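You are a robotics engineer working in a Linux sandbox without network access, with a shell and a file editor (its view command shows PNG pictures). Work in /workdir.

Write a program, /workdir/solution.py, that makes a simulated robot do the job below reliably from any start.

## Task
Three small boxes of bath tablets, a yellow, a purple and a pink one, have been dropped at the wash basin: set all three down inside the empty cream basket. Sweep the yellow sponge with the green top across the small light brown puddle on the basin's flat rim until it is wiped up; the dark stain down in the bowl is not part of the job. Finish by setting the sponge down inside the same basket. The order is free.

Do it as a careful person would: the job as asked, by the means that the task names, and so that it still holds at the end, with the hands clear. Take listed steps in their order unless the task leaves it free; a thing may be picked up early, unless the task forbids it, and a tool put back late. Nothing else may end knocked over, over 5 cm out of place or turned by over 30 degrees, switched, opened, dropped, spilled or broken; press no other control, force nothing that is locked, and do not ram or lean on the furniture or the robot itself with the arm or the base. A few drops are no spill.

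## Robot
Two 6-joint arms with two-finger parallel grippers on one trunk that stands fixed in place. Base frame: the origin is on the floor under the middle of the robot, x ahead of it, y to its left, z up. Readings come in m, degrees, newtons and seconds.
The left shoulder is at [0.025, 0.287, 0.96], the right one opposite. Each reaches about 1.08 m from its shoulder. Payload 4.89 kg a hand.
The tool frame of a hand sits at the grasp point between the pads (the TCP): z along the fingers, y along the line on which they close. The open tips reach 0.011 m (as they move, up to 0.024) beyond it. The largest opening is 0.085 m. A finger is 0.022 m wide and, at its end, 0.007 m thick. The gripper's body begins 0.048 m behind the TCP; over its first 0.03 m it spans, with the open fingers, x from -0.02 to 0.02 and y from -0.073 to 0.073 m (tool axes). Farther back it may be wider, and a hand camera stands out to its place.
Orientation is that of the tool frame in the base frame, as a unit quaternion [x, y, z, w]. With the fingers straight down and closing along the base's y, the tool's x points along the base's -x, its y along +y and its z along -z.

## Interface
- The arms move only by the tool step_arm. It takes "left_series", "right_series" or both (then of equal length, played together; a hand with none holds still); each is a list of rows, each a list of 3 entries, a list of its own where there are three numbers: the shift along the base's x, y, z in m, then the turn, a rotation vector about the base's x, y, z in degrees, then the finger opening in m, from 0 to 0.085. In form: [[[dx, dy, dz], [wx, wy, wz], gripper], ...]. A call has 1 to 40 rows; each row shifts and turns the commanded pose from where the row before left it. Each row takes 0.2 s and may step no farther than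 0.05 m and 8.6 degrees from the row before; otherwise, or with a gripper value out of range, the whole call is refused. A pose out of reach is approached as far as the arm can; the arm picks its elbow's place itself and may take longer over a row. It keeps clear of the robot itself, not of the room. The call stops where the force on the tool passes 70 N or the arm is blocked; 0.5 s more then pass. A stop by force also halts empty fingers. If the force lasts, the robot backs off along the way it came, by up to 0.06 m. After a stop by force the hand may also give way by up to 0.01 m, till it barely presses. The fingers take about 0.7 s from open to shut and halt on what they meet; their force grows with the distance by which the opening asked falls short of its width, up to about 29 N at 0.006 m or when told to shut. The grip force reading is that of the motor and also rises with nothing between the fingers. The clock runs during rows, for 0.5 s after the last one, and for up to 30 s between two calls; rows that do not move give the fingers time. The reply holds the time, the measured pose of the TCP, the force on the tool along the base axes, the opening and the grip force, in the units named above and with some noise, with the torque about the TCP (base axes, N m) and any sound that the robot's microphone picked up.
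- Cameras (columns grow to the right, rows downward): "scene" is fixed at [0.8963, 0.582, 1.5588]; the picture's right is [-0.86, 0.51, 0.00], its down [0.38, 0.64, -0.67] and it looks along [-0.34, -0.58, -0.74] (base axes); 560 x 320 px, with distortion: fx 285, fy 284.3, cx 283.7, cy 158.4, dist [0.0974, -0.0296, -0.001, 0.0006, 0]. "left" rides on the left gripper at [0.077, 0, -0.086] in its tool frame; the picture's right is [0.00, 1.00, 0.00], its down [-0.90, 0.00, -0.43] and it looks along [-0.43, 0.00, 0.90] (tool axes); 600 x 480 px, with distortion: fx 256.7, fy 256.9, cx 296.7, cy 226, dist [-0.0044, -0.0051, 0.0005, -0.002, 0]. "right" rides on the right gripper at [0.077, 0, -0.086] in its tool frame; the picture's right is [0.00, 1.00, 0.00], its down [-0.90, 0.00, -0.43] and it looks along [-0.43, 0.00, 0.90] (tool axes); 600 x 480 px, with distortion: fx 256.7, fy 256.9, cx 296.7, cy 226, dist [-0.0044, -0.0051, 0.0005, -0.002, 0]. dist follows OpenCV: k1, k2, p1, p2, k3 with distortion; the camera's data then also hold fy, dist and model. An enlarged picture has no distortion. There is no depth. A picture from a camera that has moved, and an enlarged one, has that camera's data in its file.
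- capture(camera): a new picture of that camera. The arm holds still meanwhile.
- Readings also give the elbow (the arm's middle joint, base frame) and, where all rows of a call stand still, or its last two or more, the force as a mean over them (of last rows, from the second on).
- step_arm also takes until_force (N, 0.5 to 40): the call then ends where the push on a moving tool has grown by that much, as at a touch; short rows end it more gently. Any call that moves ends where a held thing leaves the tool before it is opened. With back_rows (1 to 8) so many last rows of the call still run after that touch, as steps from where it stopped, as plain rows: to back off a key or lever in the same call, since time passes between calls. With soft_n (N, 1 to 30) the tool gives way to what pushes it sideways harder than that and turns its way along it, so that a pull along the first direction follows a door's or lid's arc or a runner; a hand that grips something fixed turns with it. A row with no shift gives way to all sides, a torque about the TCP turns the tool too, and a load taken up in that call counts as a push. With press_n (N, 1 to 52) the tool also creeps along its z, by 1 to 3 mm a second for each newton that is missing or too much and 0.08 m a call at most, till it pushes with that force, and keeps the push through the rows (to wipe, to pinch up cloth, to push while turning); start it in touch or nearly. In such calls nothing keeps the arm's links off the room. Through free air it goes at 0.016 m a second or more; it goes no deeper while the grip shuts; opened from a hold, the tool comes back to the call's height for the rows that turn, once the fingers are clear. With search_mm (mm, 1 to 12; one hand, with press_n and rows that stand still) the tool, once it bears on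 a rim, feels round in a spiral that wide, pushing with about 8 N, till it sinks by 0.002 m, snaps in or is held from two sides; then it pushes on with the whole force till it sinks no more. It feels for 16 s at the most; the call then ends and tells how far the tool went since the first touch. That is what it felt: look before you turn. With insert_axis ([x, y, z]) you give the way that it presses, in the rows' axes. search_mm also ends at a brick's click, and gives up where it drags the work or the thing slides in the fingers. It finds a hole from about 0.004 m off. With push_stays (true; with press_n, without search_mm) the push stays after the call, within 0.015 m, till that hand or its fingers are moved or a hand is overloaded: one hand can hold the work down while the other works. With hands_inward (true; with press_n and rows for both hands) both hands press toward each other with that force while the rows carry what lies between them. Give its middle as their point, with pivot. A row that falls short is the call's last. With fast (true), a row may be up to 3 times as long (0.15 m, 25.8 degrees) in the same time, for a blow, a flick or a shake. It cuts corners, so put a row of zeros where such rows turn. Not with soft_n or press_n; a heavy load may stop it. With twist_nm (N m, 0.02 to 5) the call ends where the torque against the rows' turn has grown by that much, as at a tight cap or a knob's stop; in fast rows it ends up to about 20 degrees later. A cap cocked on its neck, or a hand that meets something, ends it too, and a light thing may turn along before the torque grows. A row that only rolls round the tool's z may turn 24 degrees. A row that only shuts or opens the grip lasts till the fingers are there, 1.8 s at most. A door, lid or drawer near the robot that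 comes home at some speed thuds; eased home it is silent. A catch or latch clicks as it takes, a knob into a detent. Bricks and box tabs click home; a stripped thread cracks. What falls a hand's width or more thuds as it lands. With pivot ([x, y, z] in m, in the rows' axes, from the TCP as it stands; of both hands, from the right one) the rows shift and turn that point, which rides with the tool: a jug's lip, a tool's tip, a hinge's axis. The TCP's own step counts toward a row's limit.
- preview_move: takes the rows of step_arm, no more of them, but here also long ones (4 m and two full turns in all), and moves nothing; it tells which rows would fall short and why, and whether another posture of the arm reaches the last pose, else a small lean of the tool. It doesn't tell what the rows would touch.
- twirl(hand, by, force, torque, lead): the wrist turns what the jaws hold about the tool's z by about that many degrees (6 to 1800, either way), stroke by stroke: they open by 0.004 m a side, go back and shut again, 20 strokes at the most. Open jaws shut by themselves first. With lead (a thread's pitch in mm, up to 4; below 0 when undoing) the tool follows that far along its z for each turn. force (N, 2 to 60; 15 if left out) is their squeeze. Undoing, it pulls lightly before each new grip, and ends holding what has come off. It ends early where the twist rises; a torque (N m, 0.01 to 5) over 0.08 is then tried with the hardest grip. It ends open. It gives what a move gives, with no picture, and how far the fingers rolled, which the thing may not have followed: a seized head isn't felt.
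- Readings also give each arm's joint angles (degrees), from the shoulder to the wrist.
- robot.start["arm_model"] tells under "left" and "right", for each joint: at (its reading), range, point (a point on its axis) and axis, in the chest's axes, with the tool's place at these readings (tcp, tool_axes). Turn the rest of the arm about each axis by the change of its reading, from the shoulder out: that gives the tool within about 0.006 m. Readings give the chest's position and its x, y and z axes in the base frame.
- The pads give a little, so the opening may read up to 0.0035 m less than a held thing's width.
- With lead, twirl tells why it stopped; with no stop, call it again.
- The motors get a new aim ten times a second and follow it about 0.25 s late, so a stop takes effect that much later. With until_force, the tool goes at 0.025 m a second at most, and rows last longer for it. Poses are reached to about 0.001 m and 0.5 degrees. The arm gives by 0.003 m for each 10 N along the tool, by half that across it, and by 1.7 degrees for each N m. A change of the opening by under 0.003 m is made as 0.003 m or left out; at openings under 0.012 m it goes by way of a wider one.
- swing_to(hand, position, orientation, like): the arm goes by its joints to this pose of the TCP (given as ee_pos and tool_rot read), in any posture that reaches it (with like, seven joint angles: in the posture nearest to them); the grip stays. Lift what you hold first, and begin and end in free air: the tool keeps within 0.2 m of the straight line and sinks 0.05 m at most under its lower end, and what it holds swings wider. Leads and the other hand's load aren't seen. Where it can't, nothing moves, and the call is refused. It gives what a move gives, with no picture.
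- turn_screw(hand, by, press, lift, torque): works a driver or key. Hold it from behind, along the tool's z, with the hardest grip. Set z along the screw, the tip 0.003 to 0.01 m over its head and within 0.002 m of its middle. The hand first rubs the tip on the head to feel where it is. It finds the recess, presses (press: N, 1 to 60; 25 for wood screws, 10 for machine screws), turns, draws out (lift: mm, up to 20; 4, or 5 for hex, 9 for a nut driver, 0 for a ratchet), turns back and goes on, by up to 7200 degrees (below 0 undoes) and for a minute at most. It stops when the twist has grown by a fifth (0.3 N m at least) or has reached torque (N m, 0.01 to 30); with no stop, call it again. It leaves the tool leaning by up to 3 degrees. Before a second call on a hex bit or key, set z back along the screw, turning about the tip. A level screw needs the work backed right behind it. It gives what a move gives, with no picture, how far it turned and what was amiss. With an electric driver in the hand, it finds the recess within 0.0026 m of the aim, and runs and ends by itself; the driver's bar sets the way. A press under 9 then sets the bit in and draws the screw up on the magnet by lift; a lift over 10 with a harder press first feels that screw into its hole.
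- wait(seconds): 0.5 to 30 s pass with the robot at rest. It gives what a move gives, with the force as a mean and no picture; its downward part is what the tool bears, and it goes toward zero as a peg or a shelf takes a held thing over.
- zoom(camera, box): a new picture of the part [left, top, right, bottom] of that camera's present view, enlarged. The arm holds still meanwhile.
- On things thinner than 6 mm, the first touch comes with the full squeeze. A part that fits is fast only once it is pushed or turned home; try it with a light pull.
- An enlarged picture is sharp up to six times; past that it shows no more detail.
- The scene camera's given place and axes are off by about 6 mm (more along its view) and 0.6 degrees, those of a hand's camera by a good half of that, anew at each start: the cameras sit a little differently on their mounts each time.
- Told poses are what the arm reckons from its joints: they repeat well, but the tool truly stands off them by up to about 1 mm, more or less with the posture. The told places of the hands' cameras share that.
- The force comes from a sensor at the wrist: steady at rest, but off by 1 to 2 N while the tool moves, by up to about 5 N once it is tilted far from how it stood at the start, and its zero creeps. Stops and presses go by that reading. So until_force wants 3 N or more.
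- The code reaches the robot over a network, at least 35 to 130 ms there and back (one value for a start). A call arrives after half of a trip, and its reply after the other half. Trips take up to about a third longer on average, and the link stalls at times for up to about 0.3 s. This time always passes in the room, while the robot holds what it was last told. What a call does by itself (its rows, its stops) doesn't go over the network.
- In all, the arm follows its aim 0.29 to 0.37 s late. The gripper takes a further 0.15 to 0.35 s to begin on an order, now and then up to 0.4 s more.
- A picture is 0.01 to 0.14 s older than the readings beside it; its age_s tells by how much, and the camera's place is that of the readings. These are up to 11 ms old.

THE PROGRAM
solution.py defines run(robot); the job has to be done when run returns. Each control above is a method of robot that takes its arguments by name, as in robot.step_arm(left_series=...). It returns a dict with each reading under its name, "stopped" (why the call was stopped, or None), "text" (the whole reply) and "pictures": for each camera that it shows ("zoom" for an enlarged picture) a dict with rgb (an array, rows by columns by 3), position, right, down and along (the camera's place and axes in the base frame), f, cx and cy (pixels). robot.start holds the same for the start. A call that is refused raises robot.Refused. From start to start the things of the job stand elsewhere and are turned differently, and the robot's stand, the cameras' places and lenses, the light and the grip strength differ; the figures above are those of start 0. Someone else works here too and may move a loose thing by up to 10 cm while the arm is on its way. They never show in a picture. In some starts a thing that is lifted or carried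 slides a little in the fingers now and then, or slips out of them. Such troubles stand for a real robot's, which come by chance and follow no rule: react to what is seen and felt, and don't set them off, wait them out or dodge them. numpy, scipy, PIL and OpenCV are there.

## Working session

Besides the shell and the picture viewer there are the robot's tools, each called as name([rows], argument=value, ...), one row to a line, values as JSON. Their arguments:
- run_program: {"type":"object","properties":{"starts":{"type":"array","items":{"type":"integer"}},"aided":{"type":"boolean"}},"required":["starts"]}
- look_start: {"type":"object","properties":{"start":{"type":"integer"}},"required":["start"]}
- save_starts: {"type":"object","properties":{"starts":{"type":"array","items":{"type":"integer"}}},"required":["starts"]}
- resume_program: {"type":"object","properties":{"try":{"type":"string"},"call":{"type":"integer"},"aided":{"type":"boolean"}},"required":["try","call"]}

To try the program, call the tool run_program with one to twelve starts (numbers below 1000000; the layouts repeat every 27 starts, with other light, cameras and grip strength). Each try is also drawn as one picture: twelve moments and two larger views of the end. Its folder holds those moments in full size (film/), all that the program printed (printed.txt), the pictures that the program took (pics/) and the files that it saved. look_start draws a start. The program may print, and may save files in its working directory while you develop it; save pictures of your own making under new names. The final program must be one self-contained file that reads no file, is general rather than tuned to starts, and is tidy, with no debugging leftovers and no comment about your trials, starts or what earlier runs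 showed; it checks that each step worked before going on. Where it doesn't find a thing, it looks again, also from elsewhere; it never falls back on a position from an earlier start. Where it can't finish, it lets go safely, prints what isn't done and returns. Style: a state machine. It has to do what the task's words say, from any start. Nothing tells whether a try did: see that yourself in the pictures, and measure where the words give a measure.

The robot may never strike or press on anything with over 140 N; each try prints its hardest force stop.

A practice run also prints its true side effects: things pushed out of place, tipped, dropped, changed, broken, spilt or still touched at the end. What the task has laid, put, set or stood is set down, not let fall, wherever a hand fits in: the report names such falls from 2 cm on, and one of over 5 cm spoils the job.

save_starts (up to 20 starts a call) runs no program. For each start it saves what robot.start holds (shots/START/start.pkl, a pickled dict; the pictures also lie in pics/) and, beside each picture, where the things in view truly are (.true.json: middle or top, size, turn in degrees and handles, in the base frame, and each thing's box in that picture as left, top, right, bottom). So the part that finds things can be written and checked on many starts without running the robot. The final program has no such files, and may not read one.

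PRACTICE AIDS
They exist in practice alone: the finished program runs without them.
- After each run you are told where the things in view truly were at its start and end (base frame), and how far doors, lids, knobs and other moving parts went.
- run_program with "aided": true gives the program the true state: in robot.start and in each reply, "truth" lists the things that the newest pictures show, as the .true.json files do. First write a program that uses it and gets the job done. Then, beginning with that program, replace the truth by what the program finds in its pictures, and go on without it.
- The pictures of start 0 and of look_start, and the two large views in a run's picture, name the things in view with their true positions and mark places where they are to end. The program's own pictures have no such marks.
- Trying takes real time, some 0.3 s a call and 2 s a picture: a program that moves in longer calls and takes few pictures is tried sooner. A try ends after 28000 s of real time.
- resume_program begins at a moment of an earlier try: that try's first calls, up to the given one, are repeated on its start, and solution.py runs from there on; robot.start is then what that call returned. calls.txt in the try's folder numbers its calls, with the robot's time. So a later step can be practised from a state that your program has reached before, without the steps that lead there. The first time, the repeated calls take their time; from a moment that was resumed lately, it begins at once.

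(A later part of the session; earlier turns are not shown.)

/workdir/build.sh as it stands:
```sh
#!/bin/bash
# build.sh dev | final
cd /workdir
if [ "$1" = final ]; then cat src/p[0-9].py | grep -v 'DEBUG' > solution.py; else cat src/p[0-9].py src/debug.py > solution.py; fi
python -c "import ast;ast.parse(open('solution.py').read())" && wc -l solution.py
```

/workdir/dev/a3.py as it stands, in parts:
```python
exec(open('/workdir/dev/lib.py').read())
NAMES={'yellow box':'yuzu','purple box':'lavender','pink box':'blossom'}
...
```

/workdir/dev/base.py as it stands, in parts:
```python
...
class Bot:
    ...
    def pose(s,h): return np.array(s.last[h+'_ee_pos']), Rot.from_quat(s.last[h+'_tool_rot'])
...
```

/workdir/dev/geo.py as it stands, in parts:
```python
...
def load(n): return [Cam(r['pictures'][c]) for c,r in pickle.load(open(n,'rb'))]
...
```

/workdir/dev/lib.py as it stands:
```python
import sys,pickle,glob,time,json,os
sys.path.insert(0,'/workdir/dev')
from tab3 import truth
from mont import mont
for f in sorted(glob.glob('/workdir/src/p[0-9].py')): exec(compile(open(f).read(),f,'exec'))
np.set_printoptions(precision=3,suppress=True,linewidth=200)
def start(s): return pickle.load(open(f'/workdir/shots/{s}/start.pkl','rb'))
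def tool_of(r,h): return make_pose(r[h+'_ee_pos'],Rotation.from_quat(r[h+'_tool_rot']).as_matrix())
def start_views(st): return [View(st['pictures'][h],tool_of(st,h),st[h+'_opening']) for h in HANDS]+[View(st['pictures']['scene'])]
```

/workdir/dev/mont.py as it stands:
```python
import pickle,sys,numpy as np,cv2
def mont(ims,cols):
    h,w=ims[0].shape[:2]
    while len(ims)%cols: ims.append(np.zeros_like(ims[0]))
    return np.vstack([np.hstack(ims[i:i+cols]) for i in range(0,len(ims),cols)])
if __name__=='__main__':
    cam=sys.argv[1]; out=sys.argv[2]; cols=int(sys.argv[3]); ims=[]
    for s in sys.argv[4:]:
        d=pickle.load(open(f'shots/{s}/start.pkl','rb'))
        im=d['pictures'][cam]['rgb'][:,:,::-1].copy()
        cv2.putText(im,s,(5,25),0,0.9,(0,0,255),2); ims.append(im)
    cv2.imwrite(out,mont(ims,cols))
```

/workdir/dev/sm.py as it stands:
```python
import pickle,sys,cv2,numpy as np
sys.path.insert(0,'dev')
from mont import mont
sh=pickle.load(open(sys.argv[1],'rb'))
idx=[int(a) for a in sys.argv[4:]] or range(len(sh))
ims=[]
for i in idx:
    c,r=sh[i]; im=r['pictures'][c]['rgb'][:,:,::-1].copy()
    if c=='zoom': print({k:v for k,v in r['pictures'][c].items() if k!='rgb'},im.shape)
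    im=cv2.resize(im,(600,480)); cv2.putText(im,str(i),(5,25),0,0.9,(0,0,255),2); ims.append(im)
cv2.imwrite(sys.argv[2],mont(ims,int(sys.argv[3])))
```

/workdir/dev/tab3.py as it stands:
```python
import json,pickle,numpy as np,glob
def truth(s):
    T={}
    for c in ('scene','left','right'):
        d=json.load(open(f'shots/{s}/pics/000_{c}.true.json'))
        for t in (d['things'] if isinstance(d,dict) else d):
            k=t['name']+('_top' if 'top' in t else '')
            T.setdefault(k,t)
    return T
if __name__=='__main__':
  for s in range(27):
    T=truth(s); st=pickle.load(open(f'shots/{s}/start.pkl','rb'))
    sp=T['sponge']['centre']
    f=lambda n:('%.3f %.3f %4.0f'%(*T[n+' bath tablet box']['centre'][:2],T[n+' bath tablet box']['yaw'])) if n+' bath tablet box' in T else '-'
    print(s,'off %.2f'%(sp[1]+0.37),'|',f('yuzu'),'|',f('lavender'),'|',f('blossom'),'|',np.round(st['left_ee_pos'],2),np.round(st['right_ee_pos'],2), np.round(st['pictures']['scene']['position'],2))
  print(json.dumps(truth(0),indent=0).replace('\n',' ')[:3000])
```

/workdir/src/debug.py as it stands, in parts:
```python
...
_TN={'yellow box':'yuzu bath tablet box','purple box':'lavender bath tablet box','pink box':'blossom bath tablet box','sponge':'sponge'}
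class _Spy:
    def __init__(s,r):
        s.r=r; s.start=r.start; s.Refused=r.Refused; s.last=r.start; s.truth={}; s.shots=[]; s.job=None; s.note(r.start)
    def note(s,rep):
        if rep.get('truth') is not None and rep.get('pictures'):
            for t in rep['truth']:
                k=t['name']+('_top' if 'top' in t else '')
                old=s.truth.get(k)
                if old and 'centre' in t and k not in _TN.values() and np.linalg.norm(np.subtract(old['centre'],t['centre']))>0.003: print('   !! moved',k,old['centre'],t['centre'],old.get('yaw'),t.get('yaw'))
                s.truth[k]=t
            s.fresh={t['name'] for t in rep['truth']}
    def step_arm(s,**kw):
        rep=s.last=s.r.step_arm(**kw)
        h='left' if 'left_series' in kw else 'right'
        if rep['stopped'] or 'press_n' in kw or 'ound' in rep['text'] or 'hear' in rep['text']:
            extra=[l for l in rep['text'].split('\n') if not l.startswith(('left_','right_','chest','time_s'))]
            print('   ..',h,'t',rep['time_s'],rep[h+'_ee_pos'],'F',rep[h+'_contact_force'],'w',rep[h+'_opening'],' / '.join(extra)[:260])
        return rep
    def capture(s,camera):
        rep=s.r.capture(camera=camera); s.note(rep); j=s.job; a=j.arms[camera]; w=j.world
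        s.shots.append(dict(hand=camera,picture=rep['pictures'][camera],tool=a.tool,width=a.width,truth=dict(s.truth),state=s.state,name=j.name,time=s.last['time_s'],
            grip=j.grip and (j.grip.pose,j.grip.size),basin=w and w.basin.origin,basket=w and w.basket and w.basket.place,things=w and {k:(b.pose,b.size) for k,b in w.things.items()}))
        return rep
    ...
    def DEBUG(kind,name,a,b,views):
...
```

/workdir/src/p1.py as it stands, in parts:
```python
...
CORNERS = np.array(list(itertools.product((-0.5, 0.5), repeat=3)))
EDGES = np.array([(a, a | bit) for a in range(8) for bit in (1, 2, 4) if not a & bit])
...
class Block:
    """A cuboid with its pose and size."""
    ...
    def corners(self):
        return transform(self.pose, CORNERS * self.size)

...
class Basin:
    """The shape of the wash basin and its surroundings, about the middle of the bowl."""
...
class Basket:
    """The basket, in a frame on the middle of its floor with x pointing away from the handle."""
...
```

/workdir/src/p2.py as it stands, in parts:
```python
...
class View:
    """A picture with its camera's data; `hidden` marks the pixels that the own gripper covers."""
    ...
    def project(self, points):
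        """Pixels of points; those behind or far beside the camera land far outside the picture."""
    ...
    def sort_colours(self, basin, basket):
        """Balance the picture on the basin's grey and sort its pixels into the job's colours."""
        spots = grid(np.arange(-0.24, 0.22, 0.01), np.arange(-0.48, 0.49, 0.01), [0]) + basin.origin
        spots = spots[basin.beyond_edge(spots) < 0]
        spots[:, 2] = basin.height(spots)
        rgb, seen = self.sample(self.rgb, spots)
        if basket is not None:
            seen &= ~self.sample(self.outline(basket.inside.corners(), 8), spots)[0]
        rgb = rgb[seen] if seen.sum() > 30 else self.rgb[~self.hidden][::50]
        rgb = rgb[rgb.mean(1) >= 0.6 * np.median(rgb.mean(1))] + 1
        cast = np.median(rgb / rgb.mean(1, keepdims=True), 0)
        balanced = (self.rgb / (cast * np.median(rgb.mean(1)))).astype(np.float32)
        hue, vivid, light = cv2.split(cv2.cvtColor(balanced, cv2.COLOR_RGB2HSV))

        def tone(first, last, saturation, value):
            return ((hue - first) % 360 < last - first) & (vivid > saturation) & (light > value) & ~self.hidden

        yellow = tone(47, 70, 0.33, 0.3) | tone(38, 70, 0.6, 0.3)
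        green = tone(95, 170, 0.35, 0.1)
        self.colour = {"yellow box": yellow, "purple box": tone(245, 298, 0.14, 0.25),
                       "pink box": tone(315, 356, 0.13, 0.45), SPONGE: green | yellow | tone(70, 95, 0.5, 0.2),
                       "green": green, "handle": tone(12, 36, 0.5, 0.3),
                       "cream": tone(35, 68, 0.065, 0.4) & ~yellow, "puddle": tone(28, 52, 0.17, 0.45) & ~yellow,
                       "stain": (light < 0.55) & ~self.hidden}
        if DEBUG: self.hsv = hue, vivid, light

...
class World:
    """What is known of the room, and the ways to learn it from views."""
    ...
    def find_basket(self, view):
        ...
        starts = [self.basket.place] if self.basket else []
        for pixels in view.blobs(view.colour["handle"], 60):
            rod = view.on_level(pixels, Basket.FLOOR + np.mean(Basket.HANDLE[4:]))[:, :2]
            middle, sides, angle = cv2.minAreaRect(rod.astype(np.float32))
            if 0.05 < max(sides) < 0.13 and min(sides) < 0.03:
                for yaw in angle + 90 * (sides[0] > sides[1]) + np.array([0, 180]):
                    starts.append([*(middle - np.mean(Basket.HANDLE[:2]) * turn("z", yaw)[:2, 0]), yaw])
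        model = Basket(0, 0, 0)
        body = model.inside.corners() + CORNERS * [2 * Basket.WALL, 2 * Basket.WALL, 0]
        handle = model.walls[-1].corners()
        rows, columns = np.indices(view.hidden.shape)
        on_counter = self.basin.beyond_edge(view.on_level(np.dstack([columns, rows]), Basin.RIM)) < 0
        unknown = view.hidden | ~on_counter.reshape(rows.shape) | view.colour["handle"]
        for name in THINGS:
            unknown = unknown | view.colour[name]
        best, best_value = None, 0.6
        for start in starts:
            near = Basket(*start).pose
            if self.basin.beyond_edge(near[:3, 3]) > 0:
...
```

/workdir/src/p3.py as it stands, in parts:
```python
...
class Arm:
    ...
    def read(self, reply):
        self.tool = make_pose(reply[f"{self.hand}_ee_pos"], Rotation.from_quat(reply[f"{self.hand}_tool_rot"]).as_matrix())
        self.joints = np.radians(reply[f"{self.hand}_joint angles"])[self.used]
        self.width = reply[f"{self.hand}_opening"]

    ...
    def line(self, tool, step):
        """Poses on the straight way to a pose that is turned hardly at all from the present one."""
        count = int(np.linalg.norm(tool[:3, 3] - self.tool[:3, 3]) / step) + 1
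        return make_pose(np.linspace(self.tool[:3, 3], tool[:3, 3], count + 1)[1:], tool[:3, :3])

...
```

run_program(starts=[0], aided=true)

```text
start 0: the program ran to its end; ended at 97 s after 44 calls; force stops 0; side effects: sponge was laid on the spill, not wiped over it; picture: runs/009_start0/film.png
truly, at the start (base frame, m): yuzu bath tablet box middle [0.854, 0.111, 0.673], turned 123.0 degrees; soap basket top [0.775, 0.355, 0.793], turned -84.0 degrees; lavender bath tablet box middle [0.746, -0.012, 0.673], turned -111.0 degrees; blossom bath tablet box middle [0.825, -0.083, 0.673], turned 177.0 degrees; sponge middle [0.75, -0.37, 0.806]; hand towel middle [0.623, -0.471, 1.028], its own corners [[0.677, -0.441, 0.791], [0.555, -0.466, 0.771], [0.555, -0.475, 0.836], [0.686, -0.483, 0.842]], 5% lying open; soap basket middle [0.771, 0.354, 0.833], turned -84.0 degrees; toothbrush middle [0.851, -0.376, 0.885], turned 10.0 degrees
truly, at the end (base frame, m): yuzu bath tablet box middle [0.854, 0.111, 0.673], turned 123.0 degrees; soap basket top [0.775, 0.355, 0.793], turned -84.0 degrees; lavender bath tablet box middle [0.746, -0.012, 0.673], turned -111.0 degrees; blossom bath tablet box middle [0.825, -0.083, 0.673], turned 177.0 degrees; sponge middle [0.75, -0.37, 0.806]; hand towel middle [0.623, -0.471, 1.028], its own corners [[0.677, -0.441, 0.791], [0.555, -0.466, 0.771], [0.555, -0.475, 0.836], [0.686, -0.483, 0.842]], 5% lying open; soap basket middle [0.771, 0.354, 0.833], turned -84.0 degrees; washer power button middle [0.424, 0.592, 0.98], slid to -0.0 (shut 0.0, open 0.003); toothbrush middle [0.851, -0.376, 0.885], turned 10.0 degrees; rinsing cup middle [0.795, -0.455, 0.833], turned -90.0 degrees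; tissue box middle [0.601, 0.682, 1.038], turned -76.0 degrees; washer start button middle [0.424, 0.652, 0.98], slid to -0.0 (shut 0.0, open 0.003); mirror heater switch middle [1.003, 0.228, 1.179], turned to -10.0 degrees (shut -10.0, open 10.0); flat tray middle [0.602, 0.687, 1.043], turned -76.0 degrees
truly, parts that move: mirror heater switch turns from -10 (shut) to 10 (open) degrees: -10 at the start, -10 to -10 on the way, -10 at the end; mirror light switch turns from -10 (shut) to 10 (open) degrees: -10 at the start, -10 to -10 on the way, -10 at the end; baby oil flip cap turns from 0 (shut) to 150 (open) degrees: -0 at the start, -0 to -0 on the way, -0 at the end; washer power button slides from 0 (shut) to 3 (open) mm: -0 at the start, -0 to -0 on the way, -0 at the end; washer start button slides from 0 (shut) to 3 (open) mm: -0 at the start, -0 to -0 on the way, -0 at the end; drain knob slides from 0 (shut) to 24 (open) mm: -0 at the start, -0 to -0 on the way, -0 at the end; pop-up plug slides from 0 (shut) to 12 (open) mm: 12 at the start, 12 to 12 on the way, 12 at the end
1.049, 0.329, 1.19] [1.094, 0.328, 1.19] -91.0 -86.0
   #0 basket 0.60 None 
   #1 basket 0.60 None 
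   !! moved baby oil bottle [1.094, 0.328, 1.19] [1.049, 0.329, 1.19] -86.0 -91.0
   #2 basket 0.60 None 
survey, looking round: the basket is nowhere to be seen
[14s cpu 2] RECOVER  
[14s cpu 2] SURVEY  
   !! moved baby oil bottle [1.049, 0.329, 1.19] [1.094, 0.328, 1.19] -91.0 -86.0
   #3 basket 0.60 None 
   #4 basket 0.60 None 
   !! moved baby oil bottle [1.094, 0.328, 1.19] [1.049, 0.329, 1.19] -86.0 -91.0
   #5 basket 0.60 None 
survey, looking round: the basket is nowhere to be seen
[27s cpu 3] RECOVER  
[27s cpu 3] SURVEY  
   !! moved baby oil bottle [1.049, 0.329, 1.19] [1.094, 0.328, 1.19] -91.0 -86.0
   #6 basket 0.60 None 
   #7 basket 0.60 None 
   !! moved baby oil bottle [1.094, 0.328, 1.19] [1.049, 0.329, 1.19] -86.0 -91.0
   #8 basket 0.60 None 
survey, looking round: the basket is nowhere to be seen
[41s cpu 4] RECOVER  
[41s cpu 4] SURVEY  
   !! moved baby oil bottle [1.049, 0.329, 1.19] [1.094, 0.328, 1.19] -91.0 -86.0
   #9 basket 0.60 None 
   #10 basket 0.60 None 
   !! moved baby oil bottle [1.094, 0.328, 1.19] [1.049, 0.329, 1.19] -86.0 -91.0
   #11 basket 0.60 None 
survey, looking round: the basket is nowhere to be seen
[54s cpu 5] RECOVER  
[54s cpu 5] SURVEY  
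   !! moved baby oil bottle [1.049, 0.329, 1.19] [1.094, 0.328, 1.19] -91.0 -86.0
   #12 basket 0.60 None 
   #13 basket 0.60 None 
   !! moved baby oil bottle [1.094, 0.328, 1.19] [1.049, 0.329, 1.19] -86.0 -91.0
   #14 basket 0.60 None 
survey, looking round: the basket is nowhere to be seen
[67s cpu 6] RECOVER  
[67s cpu 6] SURVEY  
   !! moved baby oil bottle [1.049, 0.329, 1.19] [1.094, 0.328, 1.19] -91.0 -86.0
   #15 basket 0.60 None 
   #16 basket 0.60 None 
   !! moved baby oil bottle [1.094, 0.328, 1.19] [1.049, 0.329, 1.19] -86.0 -91.0
   #17 basket 0.60 None 
survey, looking round: the basket is nowhere to be seen
[80s cpu 7] RECOVER  
[80s cpu 7] SURVEY  
   !! moved baby oil bottle [1.049, 0.329, 1.19] [1.094, 0.328, 1.19] -91.0 -86.0
   #18 basket 0.60 None 
   #19 basket 0.60 None 
   !! moved baby oil bottle [1.094, 0.328, 1.19] [1.049, 0.329, 1.19] -86.0 -91.0
   #20 basket 0.60 None 
survey, looking round: the basket is nowhere to be seen
Not done: the yellow box is not set down in the basket; the purple box is not set down in the basket; the pink box is not set down in the basket; the sponge is not set down in the basket; the puddle is not wiped up.
```

```bash
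cd /workdir; python - <<'E'
s=open('src/debug.py').read()
s=s.replace("if old and 'centre' in t and k not in","if old and k!='baby oil bottle' and 'centre' in t and k not in")
s=s.replace("class _Spy:","_LOG=open('log.txt','w',buffering=1)\ndef print(*a):\n    _LOG.write(' '.join(map(str,a))+'\\n')\n    if str(a[0]).startswith(('Done','Not done')): __import__('builtins').print(*a)\nclass _Spy:")
open('src/debug.py','w').write(s)
E
cat >> dev/lib.py <<'E'
def shots(run): return pickle.load(open(glob.glob(f'/workdir/runs/{int(run):03d}_*/shots.pkl')[0],'rb'))
def world_of(sh):
    w=World(Basin(sh['basin'][:2]))
    if sh['basket'] is not None: w.basket=Basket(*sh['basket'])
    w.things={k:Block(*v) for k,v in (sh['things'] or {}).items()}
    return w
def view_of(sh,w):
    global DEBUG
    old=DEBUG; DEBUG=lambda *a:None
    v=View(sh['picture'],sh['tool'],sh['width']); v.sort_colours(w.basin,w.basket); DEBUG=old; return v
PAL={'stain':(40,40,40),'cream':(200,255,255),'puddle':(0,160,160),'handle':(0,80,200),'sponge':(255,255,0),'yellow box':(0,255,255),'green':(0,200,0),'purple box':(255,0,120),'pink box':(200,120,255)}
def paint(v):
    m=np.full(v.rgb.shape,110,np.uint8)
    for k,c in PAL.items(): m[v.colour[k]]=c
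    m[v.hidden]=0; return m
def pic(v,g=1.25): return np.ascontiguousarray(np.clip(v.rgb[:,:,::-1]*g,0,255).astype(np.uint8))
def wire(im,v,b,c=(0,0,255)):
    q=v.project(b.corners())
    for i,j in EDGES: cv2.line(im,tuple((q[i]*16).astype(int)),tuple((q[j]*16).astype(int)),c,1,cv2.LINE_AA,4)
E
cat > dev/show.py <<'E'
exec(open('/workdir/dev/lib.py').read())
S=shots(sys.argv[1]); A=[];B=[]
for i in map(int,sys.argv[2:]):
    sh=S[i]; w=world_of(sh); v=view_of(sh,w); im=pic(v); m=paint(v); nx=world_of(S[min(i+1,len(S)-1)])
    for b in list(nx.things.values())+([nx.basket.inside] if nx.basket else []): wire(m,v,b)
    cv2.putText(im,f"{i} {sh['state']} {sh['name']}",(5,470),0,0.7,(0,255,255),2); A.append(im); B.append(m)
n=len(A)
im=mont(A+B,n) if n<=3 else mont([x for k in range(0,n,3) for x in (A[k:k+3]+[A[0]*0]*3)[:3]+(B[k:k+3]+[A[0]*0]*3)[:3]],3)
cv2.imwrite('/workdir/dev/m1.png',cv2.resize(im,None,fx=0.75,fy=0.75,interpolation=cv2.INTER_AREA))
E
python dev/show.py 9 0 1 2
```

```text
(no output)
```

View /workdir/dev/m1.png

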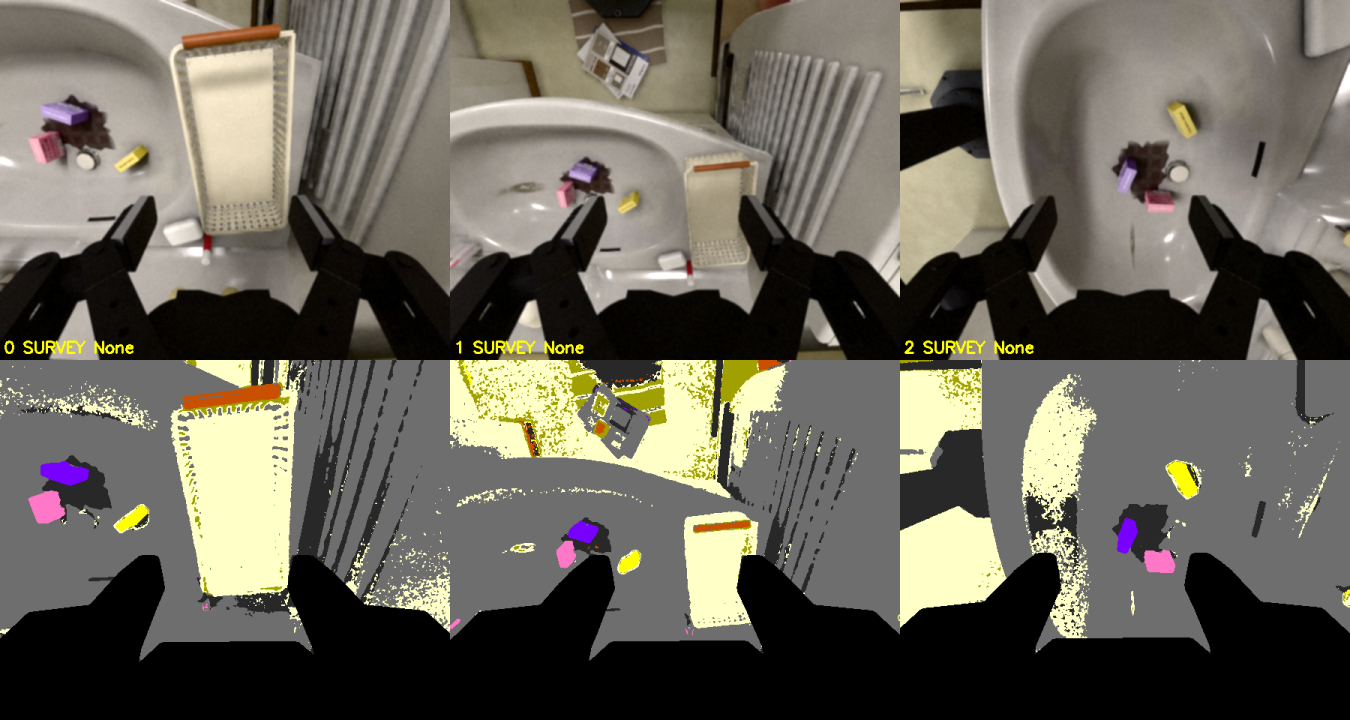

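```bash
cd /workdir; python - <<'E'
s=open('src/p2.py').read()
s=s.replace("""        body = model.inside.corners() + CORNERS * [2 * Basket.WALL, 2 * Basket.WALL, 0]
        handle = model.walls[-1].corners()
""","""        body = model.inside.corners() + CORNERS * [2 * Basket.WALL, 2 * Basket.WALL, 0] - model.pose[:3, 3]
        handle = model.walls[-1].corners() - model.pose[:3, 3]
""")
s=s.replace("yellow = tone(47, 70, 0.33, 0.3) | tone(38, 70, 0.6, 0.3)","yellow = tone(47, 70, 0.33, 0.3) | tone(38, 70, 0.6, 0.15)")
open('src/p2.py','w').write(s)
E
./build.sh dev
```

```text
1359 solution.py
```

run_program(starts=[0], aided=true)

```text
start 0: the program ran to its end; ended at 519 s after 234 calls; force stops 0; side effects: none; picture: runs/010_start0/film.png
truly, at the start (base frame, m): yuzu bath tablet box middle [0.854, 0.111, 0.673], turned 123.0 degrees; soap basket top [0.775, 0.355, 0.793], turned -84.0 degrees; lavender bath tablet box middle [0.746, -0.012, 0.673], turned -111.0 degrees; blossom bath tablet box middle [0.825, -0.083, 0.673], turned 177.0 degrees; sponge middle [0.75, -0.37, 0.806]; hand towel middle [0.623, -0.471, 1.028], its own corners [[0.677, -0.441, 0.791], [0.555, -0.466, 0.771], [0.555, -0.475, 0.836], [0.686, -0.483, 0.842]], 5% lying open; soap basket middle [0.771, 0.354, 0.833], turned -84.0 degrees; toothbrush middle [0.851, -0.376, 0.885], turned 10.0 degrees
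truly, at the end (base frame, m): yuzu bath tablet box middle [0.854, 0.111, 0.673]; soap basket top [0.775, 0.355, 0.793], turned -84.0 degrees; lavender bath tablet box middle [0.743, -0.022, 0.673]; blossom bath tablet box middle [0.824, -0.083, 0.673]; sponge middle [0.726, 0.349, 0.81], turned 95.0 degrees; hand towel middle [0.623, -0.471, 1.028], its own corners [[0.677, -0.441, 0.791], [0.555, -0.466, 0.771], [0.555, -0.475, 0.836], [0.686, -0.483, 0.842]], 5% lying open; soap basket middle [0.771, 0.354, 0.833], turned -84.0 degrees; washer power button middle [0.424, 0.592, 0.98], slid to -0.0 (shut 0.0, open 0.003); toothbrush middle [0.851, -0.376, 0.885], turned 10.0 degrees; rinsing cup middle [0.795, -0.455, 0.833], turned -90.0 degrees; tissue box middle [0.601, 0.682, 1.038], turned -76.0 degrees; mirror heater switch middle [1.003, 0.228, 1.179], turned to -10.0 degrees (shut -10.0, open 10.0); washer start button middle [0.424, 0.652, 0.98], slid to -0.0 (shut 0.0, open 0.003); white toothbrush stand middle [0.85, -0.372, 0.812], turned -80.0 degrees; mirror light switch middle [1.003, 0.228, 1.214], turned to -10.0 degrees (shut -10.0, open 10.0); toothbrush middle [0.911, -0.305, 0.875], turned -90.0 degrees
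truly, parts that move: mirror heater switch turns from -10 (shut) to 10 (open) degrees: -10 at the start, -10 to -10 on the way, -10 at the end; mirror light switch turns from -10 (shut) to 10 (open) degrees: -10 at the start, -10 to -10 on the way, -10 at the end; baby oil flip cap turns from 0 (shut) to 150 (open) degrees: -0 at the start, -0 to -0 on the way, -0 at the end; drain knob slides from 0 (shut) to 24 (open) mm: -0 at the start, -0 to -0 on the way, -0 at the end; pop-up plug slides from 0 (shut) to 12 (open) mm: 12 at the start, 12 to 12 on the way, 12 at the end; basin tap turns from 0 (shut) to 28 (open) degrees: -0 at the start, -0 to -0 on the way, -0 at the end; right vanity door turns from 0 (shut) to 86 (open) degrees: 0 at the start, 0 to 0 on the way, 0 at the end; washer power button slides from 0 (shut) to 3 (open) mm: -0 at the start, -0 to -0 on the way, -0 at the end
Not done: the yellow box is not set down in the basket; the purple box is not set down in the basket; the pink box is not set down in the basket.
```

```bash
cd /workdir; head -60 runs/010_start0/log.txt | cut -c1-260; echo ...; grep -n -A200 'CHOOSE.*' runs/010_start0/log.txt | grep -A100 puddle | head -70 | cut -c1-260
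```

```text
[0s cpu 0] SURVEY  
   basin [ 0.767 -0.018] 2.65
   #0 basket 0.90 [0.773 0.353 6.401] err [-2. -2.] 0.4
   !! moved toothbrush [0.851, -0.376, 0.885] [0.911, -0.305, 0.875] 10.0 -90.0
   !! moved toothbrush [0.911, -0.305, 0.875] [0.913, -0.335, 0.875] -90.0 -30.0
   !! moved toothbrush [0.913, -0.335, 0.875] [0.851, -0.376, 0.885] -30.0 10.0
   basin [ 0.773 -0.018] 2.17
   #1 thing pink box 0.92 [ 0.82  -0.085  0.673] thin-elev 0 err [-5 -2  0] true tilt 0 dyaw -0
   #1 thing purple box 0.88 [ 0.743 -0.015  0.673] thin-elev 0 err [-3 -3  0] true tilt 0 dyaw 1
   #1 thing yellow box 0.91 [0.849 0.107 0.673] thin-elev 0 err [-5 -4  0] true tilt 0 dyaw -0
[10s cpu 1] CHOOSE  
[10s cpu 1] PLAN yellow box 
[10s cpu 1] APPROACH yellow box left room 10 lean 30 w 0.06 camup False
   !! moved toothbrush [0.851, -0.376, 0.885] [0.911, -0.305, 0.875] 10.0 -90.0
   #2 thing yellow box 0.98 [0.851 0.106 0.673] thin-elev 0 err [-3 -5  0] true tilt 0 dyaw 1
[14s cpu 1] GRASP yellow box 
   !! moved toothbrush [0.911, -0.305, 0.875] [0.851, -0.376, 0.885] -90.0 10.0
   #3 thing yellow box 0.79 [0.853 0.109 0.665] thin-elev 0 err [-1 -2 -8] true tilt 0 dyaw 1
grasp, yellow box: the fingers closed to 0.042 m
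[22s cpu 1] RECOVER yellow box 
[26s cpu 1] CHOOSE yellow box 
[26s cpu 1] PLAN purple box 
[26s cpu 1] APPROACH purple box left room 9 lean 22 w 0.06 camup False
   !! moved toothbrush [0.851, -0.376, 0.885] [0.911, -0.305, 0.875] 10.0 -90.0
   !! moved toothbrush [0.911, -0.305, 0.875] [0.913, -0.335, 0.875] -90.0 -30.0
   !! moved toothbrush [0.913, -0.335, 0.875] [0.851, -0.376, 0.885] -30.0 10.0
   #4 thing pink box 0.87 [ 0.82  -0.082  0.673] thin-elev 0 err [-5  1  0] true tilt 0 dyaw -2
   #4 thing purple box 0.94 [ 0.742 -0.013  0.673] thin-elev 0 err [-4 -1  0] true tilt 0 dyaw 1
   #4 thing yellow box 0.96 [0.845 0.106 0.673] thin-elev 0 err [-10  -5   0]
[30s cpu 2] GRASP purple box 
   !! moved toothbrush [0.851, -0.376, 0.885] [0.911, -0.305, 0.875] 10.0 -90.0
   !! moved toothbrush [0.911, -0.305, 0.875] [0.913, -0.335, 0.875] -90.0 -30.0
   !! moved toothbrush [0.913, -0.335, 0.875] [0.851, -0.376, 0.885] -30.0 10.0
   #5 thing purple box 0.90 [ 0.742 -0.013  0.673] thin-elev 0 err [-4 -1  0] true tilt 0 dyaw 1
grasp, purple box: the fingers closed to 0.042 m
[37s cpu 2] RECOVER purple box 
[41s cpu 2] CHOOSE purple box 
[41s cpu 2] PLAN yellow box 
[41s cpu 2] APPROACH yellow box left room 10 lean 30 w 0.06 camup False
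   !! moved toothbrush [0.851, -0.376, 0.885] [0.911, -0.305, 0.875] 10.0 -90.0
   #6 thing yellow box 0.95 [0.85  0.106 0.673] thin-elev 0 err [-5 -5  0]
[45s cpu 2] PLAN yellow box 
[45s cpu 2] APPROACH yellow box left room 10 lean 30 w 0.06 camup False
   !! moved toothbrush [0.911, -0.305, 0.875] [0.851, -0.376, 0.885] -90.0 10.0
   !! moved toothbrush [0.851, -0.376, 0.885] [0.911, -0.305, 0.875] 10.0 -90.0
   #7 thing yellow box 0.97 [0.85  0.106 0.673] thin-elev 0 err [-5 -5  0]
[46s cpu 2] GRASP yellow box 
   !! moved toothbrush [0.911, -0.305, 0.875] [0.851, -0.376, 0.885] -90.0 10.0
   #8 thing yellow box 0.74 [0.855 0.11  0.665] thin-elev 9 err [ 0 -1 -8]
grasp, yellow box: it is not between the fingers
[50s cpu 3] RECOVER yellow box 
[55s cpu 3] CHOOSE yellow box 
[55s cpu 3] PLAN pink box 
[55s cpu 3] APPROACH pink box left room 10 lean 30 w 0.06 camup True
   !! moved toothbrush [0.851, -0.376, 0.885] [0.911, -0.305, 0.875] 10.0 -90.0
   !! moved toothbrush [0.911, -0.305, 0.875] [0.913, -0.335, 0.875] -90.0 -30.0
   !! moved toothbrush [0.913, -0.335, 0.875] [0.851, -0.376, 0.885] -30.0 10.0
   #9 thing pink box 0.93 [ 0.824 -0.089  0.673] thin-elev 0 err [-1 -6  0] true tilt 0 dyaw -1
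   #9 thing purple box 0.90 [ 0.742 -0.017  0.673] thin-elev 0 err [-4 -1  0]
[59s cpu 3] PLAN pink box 
...
424-   #62 puddle rim [(993, array([ 0.615, -0.398]), array([ 0.687, -0.322]))] 16559
425-[389s cpu 26] PLAN sponge 
426-[389s cpu 26] APPROACH sponge right room 11 lean 45 w 0.06 camup True
427-   route right [0, 9] least 11
428-   !! moved toothbrush [0.942, -0.447, 0.885] [0.851, -0.376, 0.885] -50.0 10.0
429-   !! moved toothbrush [0.851, -0.376, 0.885] [0.913, -0.335, 0.875] 10.0 -30.0
430-   !! moved toothbrush [0.913, -0.335, 0.875] [0.911, -0.305, 0.875] -30.0 -90.0
431-   !! moved toothbrush [0.911, -0.305, 0.875] [0.942, -0.447, 0.885] -90.0 -50.0
432-   #63 thing sponge 0.78 [ 0.749 -0.368  0.806] thin-elev 90 err [-1  2  0] true tilt 0
433-   #63 thing yellow box 0.79 [ 0.78 -0.37  0.82] thin-elev 0 err [ -75 -481  147]
434-[392s cpu 27] GRASP sponge 
435-   !! moved toothbrush [0.942, -0.447, 0.885] [0.851, -0.376, 0.885] -50.0 10.0
436-   !! moved toothbrush [0.851, -0.376, 0.885] [0.913, -0.335, 0.875] 10.0 -30.0
437-   !! moved toothbrush [0.913, -0.335, 0.875] [0.911, -0.305, 0.875] -30.0 -90.0
438-   !! moved toothbrush [0.911, -0.305, 0.875] [0.942, -0.447, 0.885] -90.0 -50.0
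439-   #64 thing sponge 0.91 [ 0.749 -0.368  0.806] thin-elev 90 err [-1  2  0] true tilt 0
440-   !! moved toothbrush [0.942, -0.447, 0.885] [0.851, -0.376, 0.885] -50.0 10.0
441-   !! moved toothbrush [0.851, -0.376, 0.885] [0.913, -0.335, 0.875] 10.0 -30.0
442-   !! moved toothbrush [0.913, -0.335, 0.875] [0.911, -0.305, 0.875] -30.0 -90.0
443-   !! moved toothbrush [0.911, -0.305, 0.875] [0.942, -0.447, 0.885] -90.0 -50.0
444-   #65 held sponge 0.80 [ 0.749 -0.368  0.891] thin-elev 90 err [-1  6  8] true tilt 1
445-[403s cpu 27] WIPE sponge 
446-   route right [0, 6, 9] least 9
447-   .. right t 410.6 [0.7109, -0.3452, 0.8252] F [-0.8, 0.9, 2.0] w 0.0415 right joints allow a turn about the tool's z of: [270.0, -70.0] / stopped in row 15 (right hand): the force on the tool changed by as much as was asked; the commanded pose now lies o
448-   .. right t 416.7 [0.7099, -0.3451, 0.8208] F [-4.1, 1.7, 5.2] w 0.042 right joints allow a turn about the tool's z of: [270.0, -70.0]
449-   .. right t 423.0 [0.7103, -0.3606, 0.8197] F [-4.1, 2.1, 5.1] w 0.042 right joints allow a turn about the tool's z of: [270.0, -70.0]
450-   !! moved toothbrush [0.942, -0.447, 0.885] [0.851, -0.376, 0.885] -50.0 10.0
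451-   !! moved toothbrush [0.851, -0.376, 0.885] [0.913, -0.335, 0.875] 10.0 -30.0
452-   !! moved toothbrush [0.913, -0.335, 0.875] [0.911, -0.305, 0.875] -30.0 -90.0
453-   !! moved toothbrush [0.911, -0.305, 0.875] [0.942, -0.447, 0.885] -90.0 -50.0
454-   #66 held sponge 0.95 [ 0.712 -0.369  0.859] thin-elev 87 err [-2  4  3] true tilt 0
455-[425s cpu 27] CARRY sponge 
456-   #67 held sponge 0.91 [0.758 0.133 0.743] thin-elev 89 err [ 2 -2  3] true tilt 2
457-[443s cpu 29] SET_DOWN sponge [0.758 0.132 0.659] uv [-0.039 -0.218] lean 48 w 0.0413
458-   .. right t 449.1 [0.7631, 0.1227, 0.6783] F [1.3, 0.3, 1.6] w 0.0415 right joints allow a turn about the tool's z of: [100.0, -240.0] / stopped in row 9 (right hand): the force on the tool changed by as much as was asked; the commanded pose now lies on 
459-   #68 thing sponge 0.86 [0.759 0.132 0.66 ] thin-elev 90 err [1 0 1] true tilt 0
460:[454s cpu 30] CHOOSE sponge 
461-   !! moved toothbrush [0.942, -0.447, 0.885] [0.851, -0.376, 0.885] -50.0 10.0
462-   !! moved toothbrush [0.851, -0.376, 0.885] [0.911, -0.305, 0.875] 10.0 -90.0
463-   !! moved toothbrush [0.911, -0.305, 0.875] [0.913, -0.335, 0.875] -90.0 -30.0
464-   !! moved toothbrush [0.913, -0.335, 0.875] [0.942, -0.447, 0.885] -30.0 -50.0
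465-   #69 thing sponge none
466-   #69 thing pink box 0.96 [ 0.822 -0.081  0.673] thin-elev 0 err [-2  2  0]
467-   #69 thing yellow box 0.63 [ 0.786 -0.068  0.673] thin-elev 0 err [ -68 -179    0]
468-   #69 puddle rim [] 19057
469-[464s cpu 31] PLAN sponge 
470-[464s cpu 31] APPROACH sponge left room 11 lean 16 w 0.06 camup True
471-   !! moved toothbrush [0.942, -0.447, 0.885] [0.851, -0.376, 0.885] -50.0 10.0
472-   !! moved toothbrush [0.851, -0.376, 0.885] [0.911, -0.305, 0.875] 10.0 -90.0
473-   #70 thing sponge 0.72 [0.756 0.136 0.66 ] thin-elev 88 err [-2  4  1] true tilt 0
474-   #70 thing purple box 0.93 [ 0.741 -0.018  0.673] thin-elev 0 err [-2  4  0]
475-   #70 thing yellow box 0.86 [0.851 0.114 0.673] thin-elev 0 err [-3  3  0]
476-[475s cpu 32] PLAN sponge 
477-[475s cpu 32] APPROACH sponge left room 8 lean 16 w 0.06 camup True
478-   !! moved toothbrush [0.911, -0.305, 0.875] [0.851, -0.376, 0.885] -90.0 10.0
479-   !! moved toothbrush [0.851, -0.376, 0.885] [0.911, -0.305, 0.875] 10.0 -90.0
480-   #71 thing sponge 0.89 [0.756 0.135 0.66 ] thin-elev 88 err [-2  3  1] true tilt 0
481-   #71 thing purple box 0.92 [ 0.739 -0.018  0.673] thin-elev 0 err [-4  4  0]
482-   #71 thing yellow box 0.89 [0.851 0.114 0.673] thin-elev 0 err [-3  3  0]
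483-[477s cpu 32] GRASP sponge 
484-   !! moved toothbrush [0.911, -0.305, 0.875] [0.851, -0.376, 0.885] -90.0 10.0
485-   !! moved toothbrush [0.851, -0.376, 0.885] [0.911, -0.305, 0.875] 10.0 -90.0
486-   #72 thing sponge 0.91 [0.756 0.135 0.66 ] thin-elev 88 err [-2  3  1] true tilt 0
487-   !! moved toothbrush [0.911, -0.305, 0.875] [0.851, -0.376, 0.885] -90.0 10.0
488-   !! moved toothbrush [0.851, -0.376, 0.885] [0.911, -0.305, 0.875] 10.0 -90.0
489-   #73 held sponge 0.88 [0.756 0.135 0.732] thin-elev 79 err [-1  2 -3] true tilt 1
490-[487s cpu 33] CARRY sponge 
491-   !! moved toothbrush [0.911, -0.305, 0.875] [0.851, -0.376, 0.885] -90.0 10.0
492-   #74 held sponge 0.85 [0.721 0.347 0.893] thin-elev 90 err [-1  3 -3] true tilt 11
493-   #74 basket 0.93 [0.777 0.359 6.152] err [2. 4.] 0.2
```

```bash
cd /workdir; python dev/show.py 10 3 6 8; python - <<'E'
exec(open('/workdir/dev/lib.py').read())
S=shots(10)
for i in (2,6,len(S)-1): print(S[i]['truth']['yuzu bath tablet box'])
E
grep -n "closed to" runs/010_start0/log.txt | head -20; sed -n 1,14p runs/010_start0/calls.txt | cut -c1-200
```

```text
{'name': 'yuzu bath tablet box', 'centre': [0.854, 0.111, 0.673], 'size': [0.06, 0.022, 0.06], 'yaw': 123.0, 'tilt': 0, 'foot_top_z': [0.643, 0.703]}
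{'name': 'yuzu bath tablet box', 'centre': [0.855, 0.111, 0.673], 'corners': [[0.879, 0.093, 0.701], [0.848, 0.141, 0.701], [0.83, 0.13, 0.644], [0.862, 0.081, 0.644]], 'top_z': 0.702}
{'name': 'yuzu bath tablet box', 'centre': [0.854, 0.111, 0.673], 'corners': [[0.878, 0.092, 0.702], [0.847, 0.141, 0.702], [0.83, 0.13, 0.644], [0.862, 0.081, 0.644]], 'top_z': 0.702}
19:grasp, yellow box: the fingers closed to 0.042 m
35:grasp, purple box: the fingers closed to 0.042 m
72:grasp, pink box: the fingers closed to 0.042 m
88:grasp, purple box: the fingers closed to 0.042 m
125:grasp, pink box: the fingers closed to 0.042 m
149:grasp, purple box: the fingers closed to 0.042 m
186:grasp, pink box: the fingers closed to 0.042 m
202:grasp, purple box: the fingers closed to 0.042 m
239:grasp, pink box: the fingers closed to 0.042 m
271:grasp, purple box: the fingers closed to 0.042 m
308:grasp, pink box: the fingers closed to 0.042 m
332:grasp, purple box: the fingers closed to 0.042 m
369:grasp, pink box: the fingers closed to 0.042 m
393:grasp, purple box: the fingers closed to 0.042 m
1 2.0 s step_arm
2 5.8 s step_arm
3 5.9 s capture
4 10.0 s step_arm
5 10.0 s capture
6 13.9 s step_arm
7 14.0 s capture
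8 18.4 s step_arm
9 18.4 s capture
10 21.7 s step_arm
11 24.0 s step_arm
12 26.5 s step_arm
13 29.8 s step_arm
14 29.9 s capture
```

View /workdir/dev/m1.png

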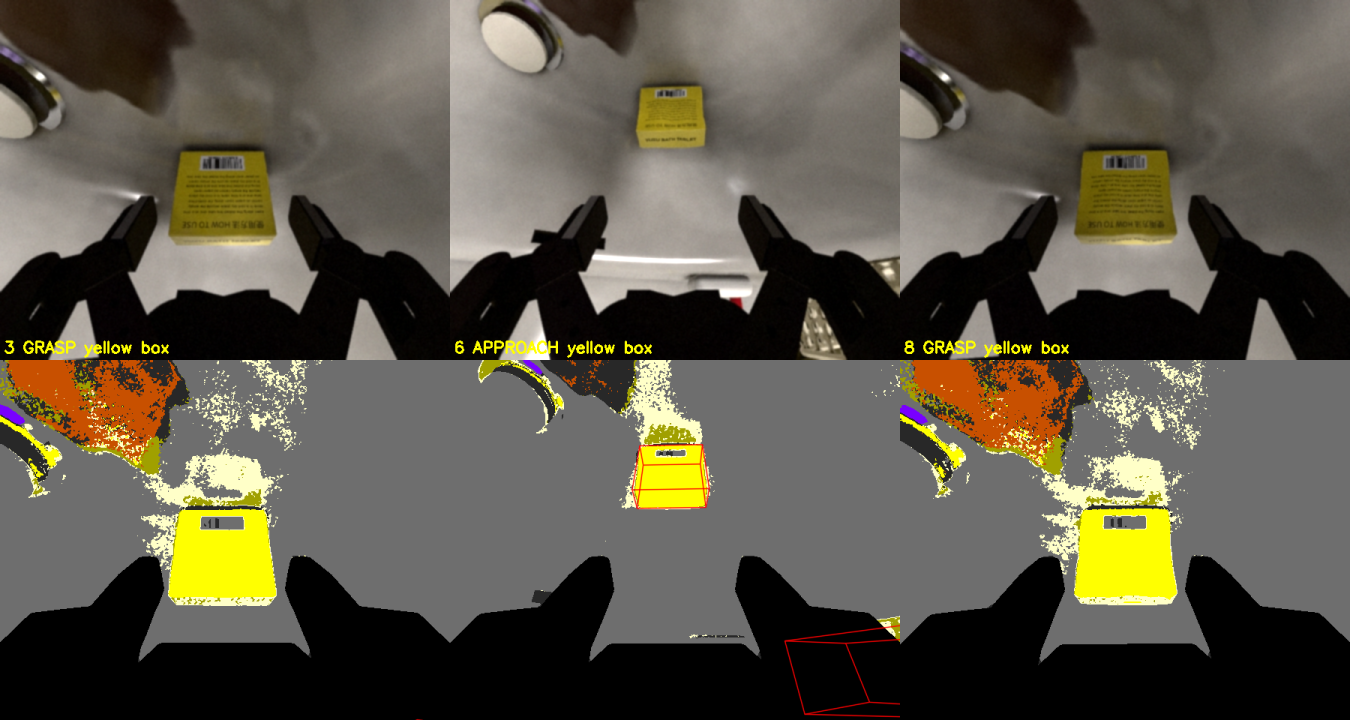

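```bash
cd /workdir; cat > solution.py <<'E'
import pickle
def run(robot):
    sh=[]
    for op in (0.066,0.062,0.058,0.055,0.052,0.049,0.046,0.043,0.04):
        r=robot.step_arm(left_series=[[[0,0,0],[0,0,0],op]]*6); print(op,r['left_opening'],r['left_grasp_force'],r['left_contact_force'])
        if op in (0.055,0.049,0.04): sh.append(('left',robot.capture(camera='left')))
    pickle.dump(sh,open('survey.pkl','wb'))
E
```

```text
(no output)
```

resume_program(try="010_start0", call=8)

```text
start 0: the program ran to its end; ended at 40 s after 12 calls; force stops 0; side effects: yuzu is still touched; sponge was laid on the spill, not wiped over it; picture: runs/011_start0/film.png
truly, at the start (base frame, m): yuzu bath tablet box middle [0.854, 0.111, 0.673], turned 123.0 degrees; soap basket top [0.775, 0.355, 0.793], turned -84.0 degrees; lavender bath tablet box middle [0.746, -0.012, 0.673], turned -111.0 degrees; blossom bath tablet box middle [0.825, -0.083, 0.673], turned 177.0 degrees; sponge middle [0.75, -0.37, 0.806]; hand towel middle [0.623, -0.471, 1.028], its own corners [[0.677, -0.441, 0.791], [0.555, -0.466, 0.771], [0.555, -0.475, 0.836], [0.686, -0.483, 0.842]], 5% lying open; soap basket middle [0.771, 0.354, 0.833], turned -84.0 degrees; toothbrush middle [0.851, -0.376, 0.885], turned 10.0 degrees
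truly, at the end (base frame, m): yuzu bath tablet box middle [0.857, 0.113, 0.672]; soap basket top [0.775, 0.355, 0.793], turned -84.0 degrees; lavender bath tablet box middle [0.746, -0.012, 0.673], turned -111.0 degrees; blossom bath tablet box middle [0.825, -0.083, 0.673], turned 177.0 degrees; sponge middle [0.75, -0.37, 0.806], turned -90.0 degrees; pop-up plug middle [0.872, -0.021, 0.652], slid to 0.012 (shut 0.0, open 0.012); soap bar middle [0.968, 0.25, 0.802], turned -70.0 degrees; hand towel middle [0.623, -0.471, 1.028], its own corners [[0.677, -0.441, 0.791], [0.555, -0.466, 0.771], [0.555, -0.475, 0.836], [0.686, -0.483, 0.842]], 5% lying open; lip balm stick middle [0.99, 0.3, 0.824], turned -90.0 degrees; soap basket middle [0.771, 0.354, 0.833], turned -84.0 degrees; drain knob middle [1.037, 0.0, 0.878], slid to -0.0 (shut 0.0, open 0.024); left vanity door middle [0.69, 0.009, 0.424], turned to 0.0 degrees (shut 0.0, open 100.0); toothbrush middle [0.851, -0.376, 0.885], turned 10.0 degrees; rinsing cup middle [0.795, -0.455, 0.833], turned -90.0 degrees; clear toothbrush stand middle [0.915, -0.318, 0.82], turned -90.0 degrees
truly, parts that move: mirror heater switch turns from -10 (shut) to 10 (open) degrees: -10 at the start, -10 to -10 on the way, -10 at the end; mirror light switch turns from -10 (shut) to 10 (open) degrees: -10 at the start, -10 to -10 on the way, -10 at the end; baby oil flip cap turns from 0 (shut) to 150 (open) degrees: -0 at the start, -0 to -0 on the way, -0 at the end; drain knob slides from 0 (shut) to 24 (open) mm: -0 at the start, -0 to -0 on the way, -0 at the end; pop-up plug slides from 0 (shut) to 12 (open) mm: 12 at the start, 12 to 12 on the way, 12 at the end; basin tap turns from 0 (shut) to 28 (open) degrees: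 -0 at the start, -0 to -0 on the way, -0 at the end; small vanity drawer slides from 0 (shut) to 336 (open) mm: 0 at the start, 0 to 0 on the way, 0 at the end; left vanity door turns from 0 (shut) to 100 (open) degrees: 0 at the start, 0 to 0 on the way, 0 at the end
0.066 0.0665 0.0 [0.0, -0.1, 0.9]
0.062 0.0624 0.1 [0.2, 0.0, 0.9]
0.058 0.0588 1.3 [0.2, -0.1, 1.2]
0.055 0.0552 6.7 [-0.3, -0.4, 2.6]
0.052 0.0536 6.4 [-0.6, -1.2, 3.4]
0.049 0.0504 8.0 [-0.5, -1.1, 3.6]
0.046 0.048 7.7 [-0.5, -0.3, 3.4]
0.043 0.0449 5.4 [0.2, -0.3, 3.0]
0.04 0.0415 8.8 [-0.6, -0.7, 3.0]
```

```bash
cd /workdir; python dev/sm.py runs/011_start0/survey.pkl dev/m1.png 3; python -c "
import cv2; im=cv2.imread('/workdir/dev/m1.png'); cv2.imwrite('/workdir/dev/m1.png',cv2.convertScaleAbs(im[150:400],alpha=1.4))"
```

```text
(no output)
```

View /workdir/dev/m1.png

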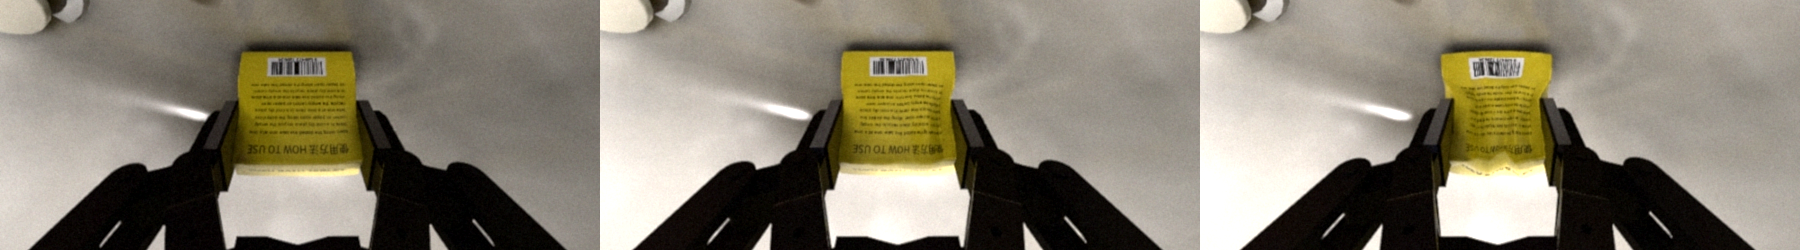

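```bash
cd /workdir; python dev/show.py 10 63 69 70 73 74 75
```

```text
(no output)
```

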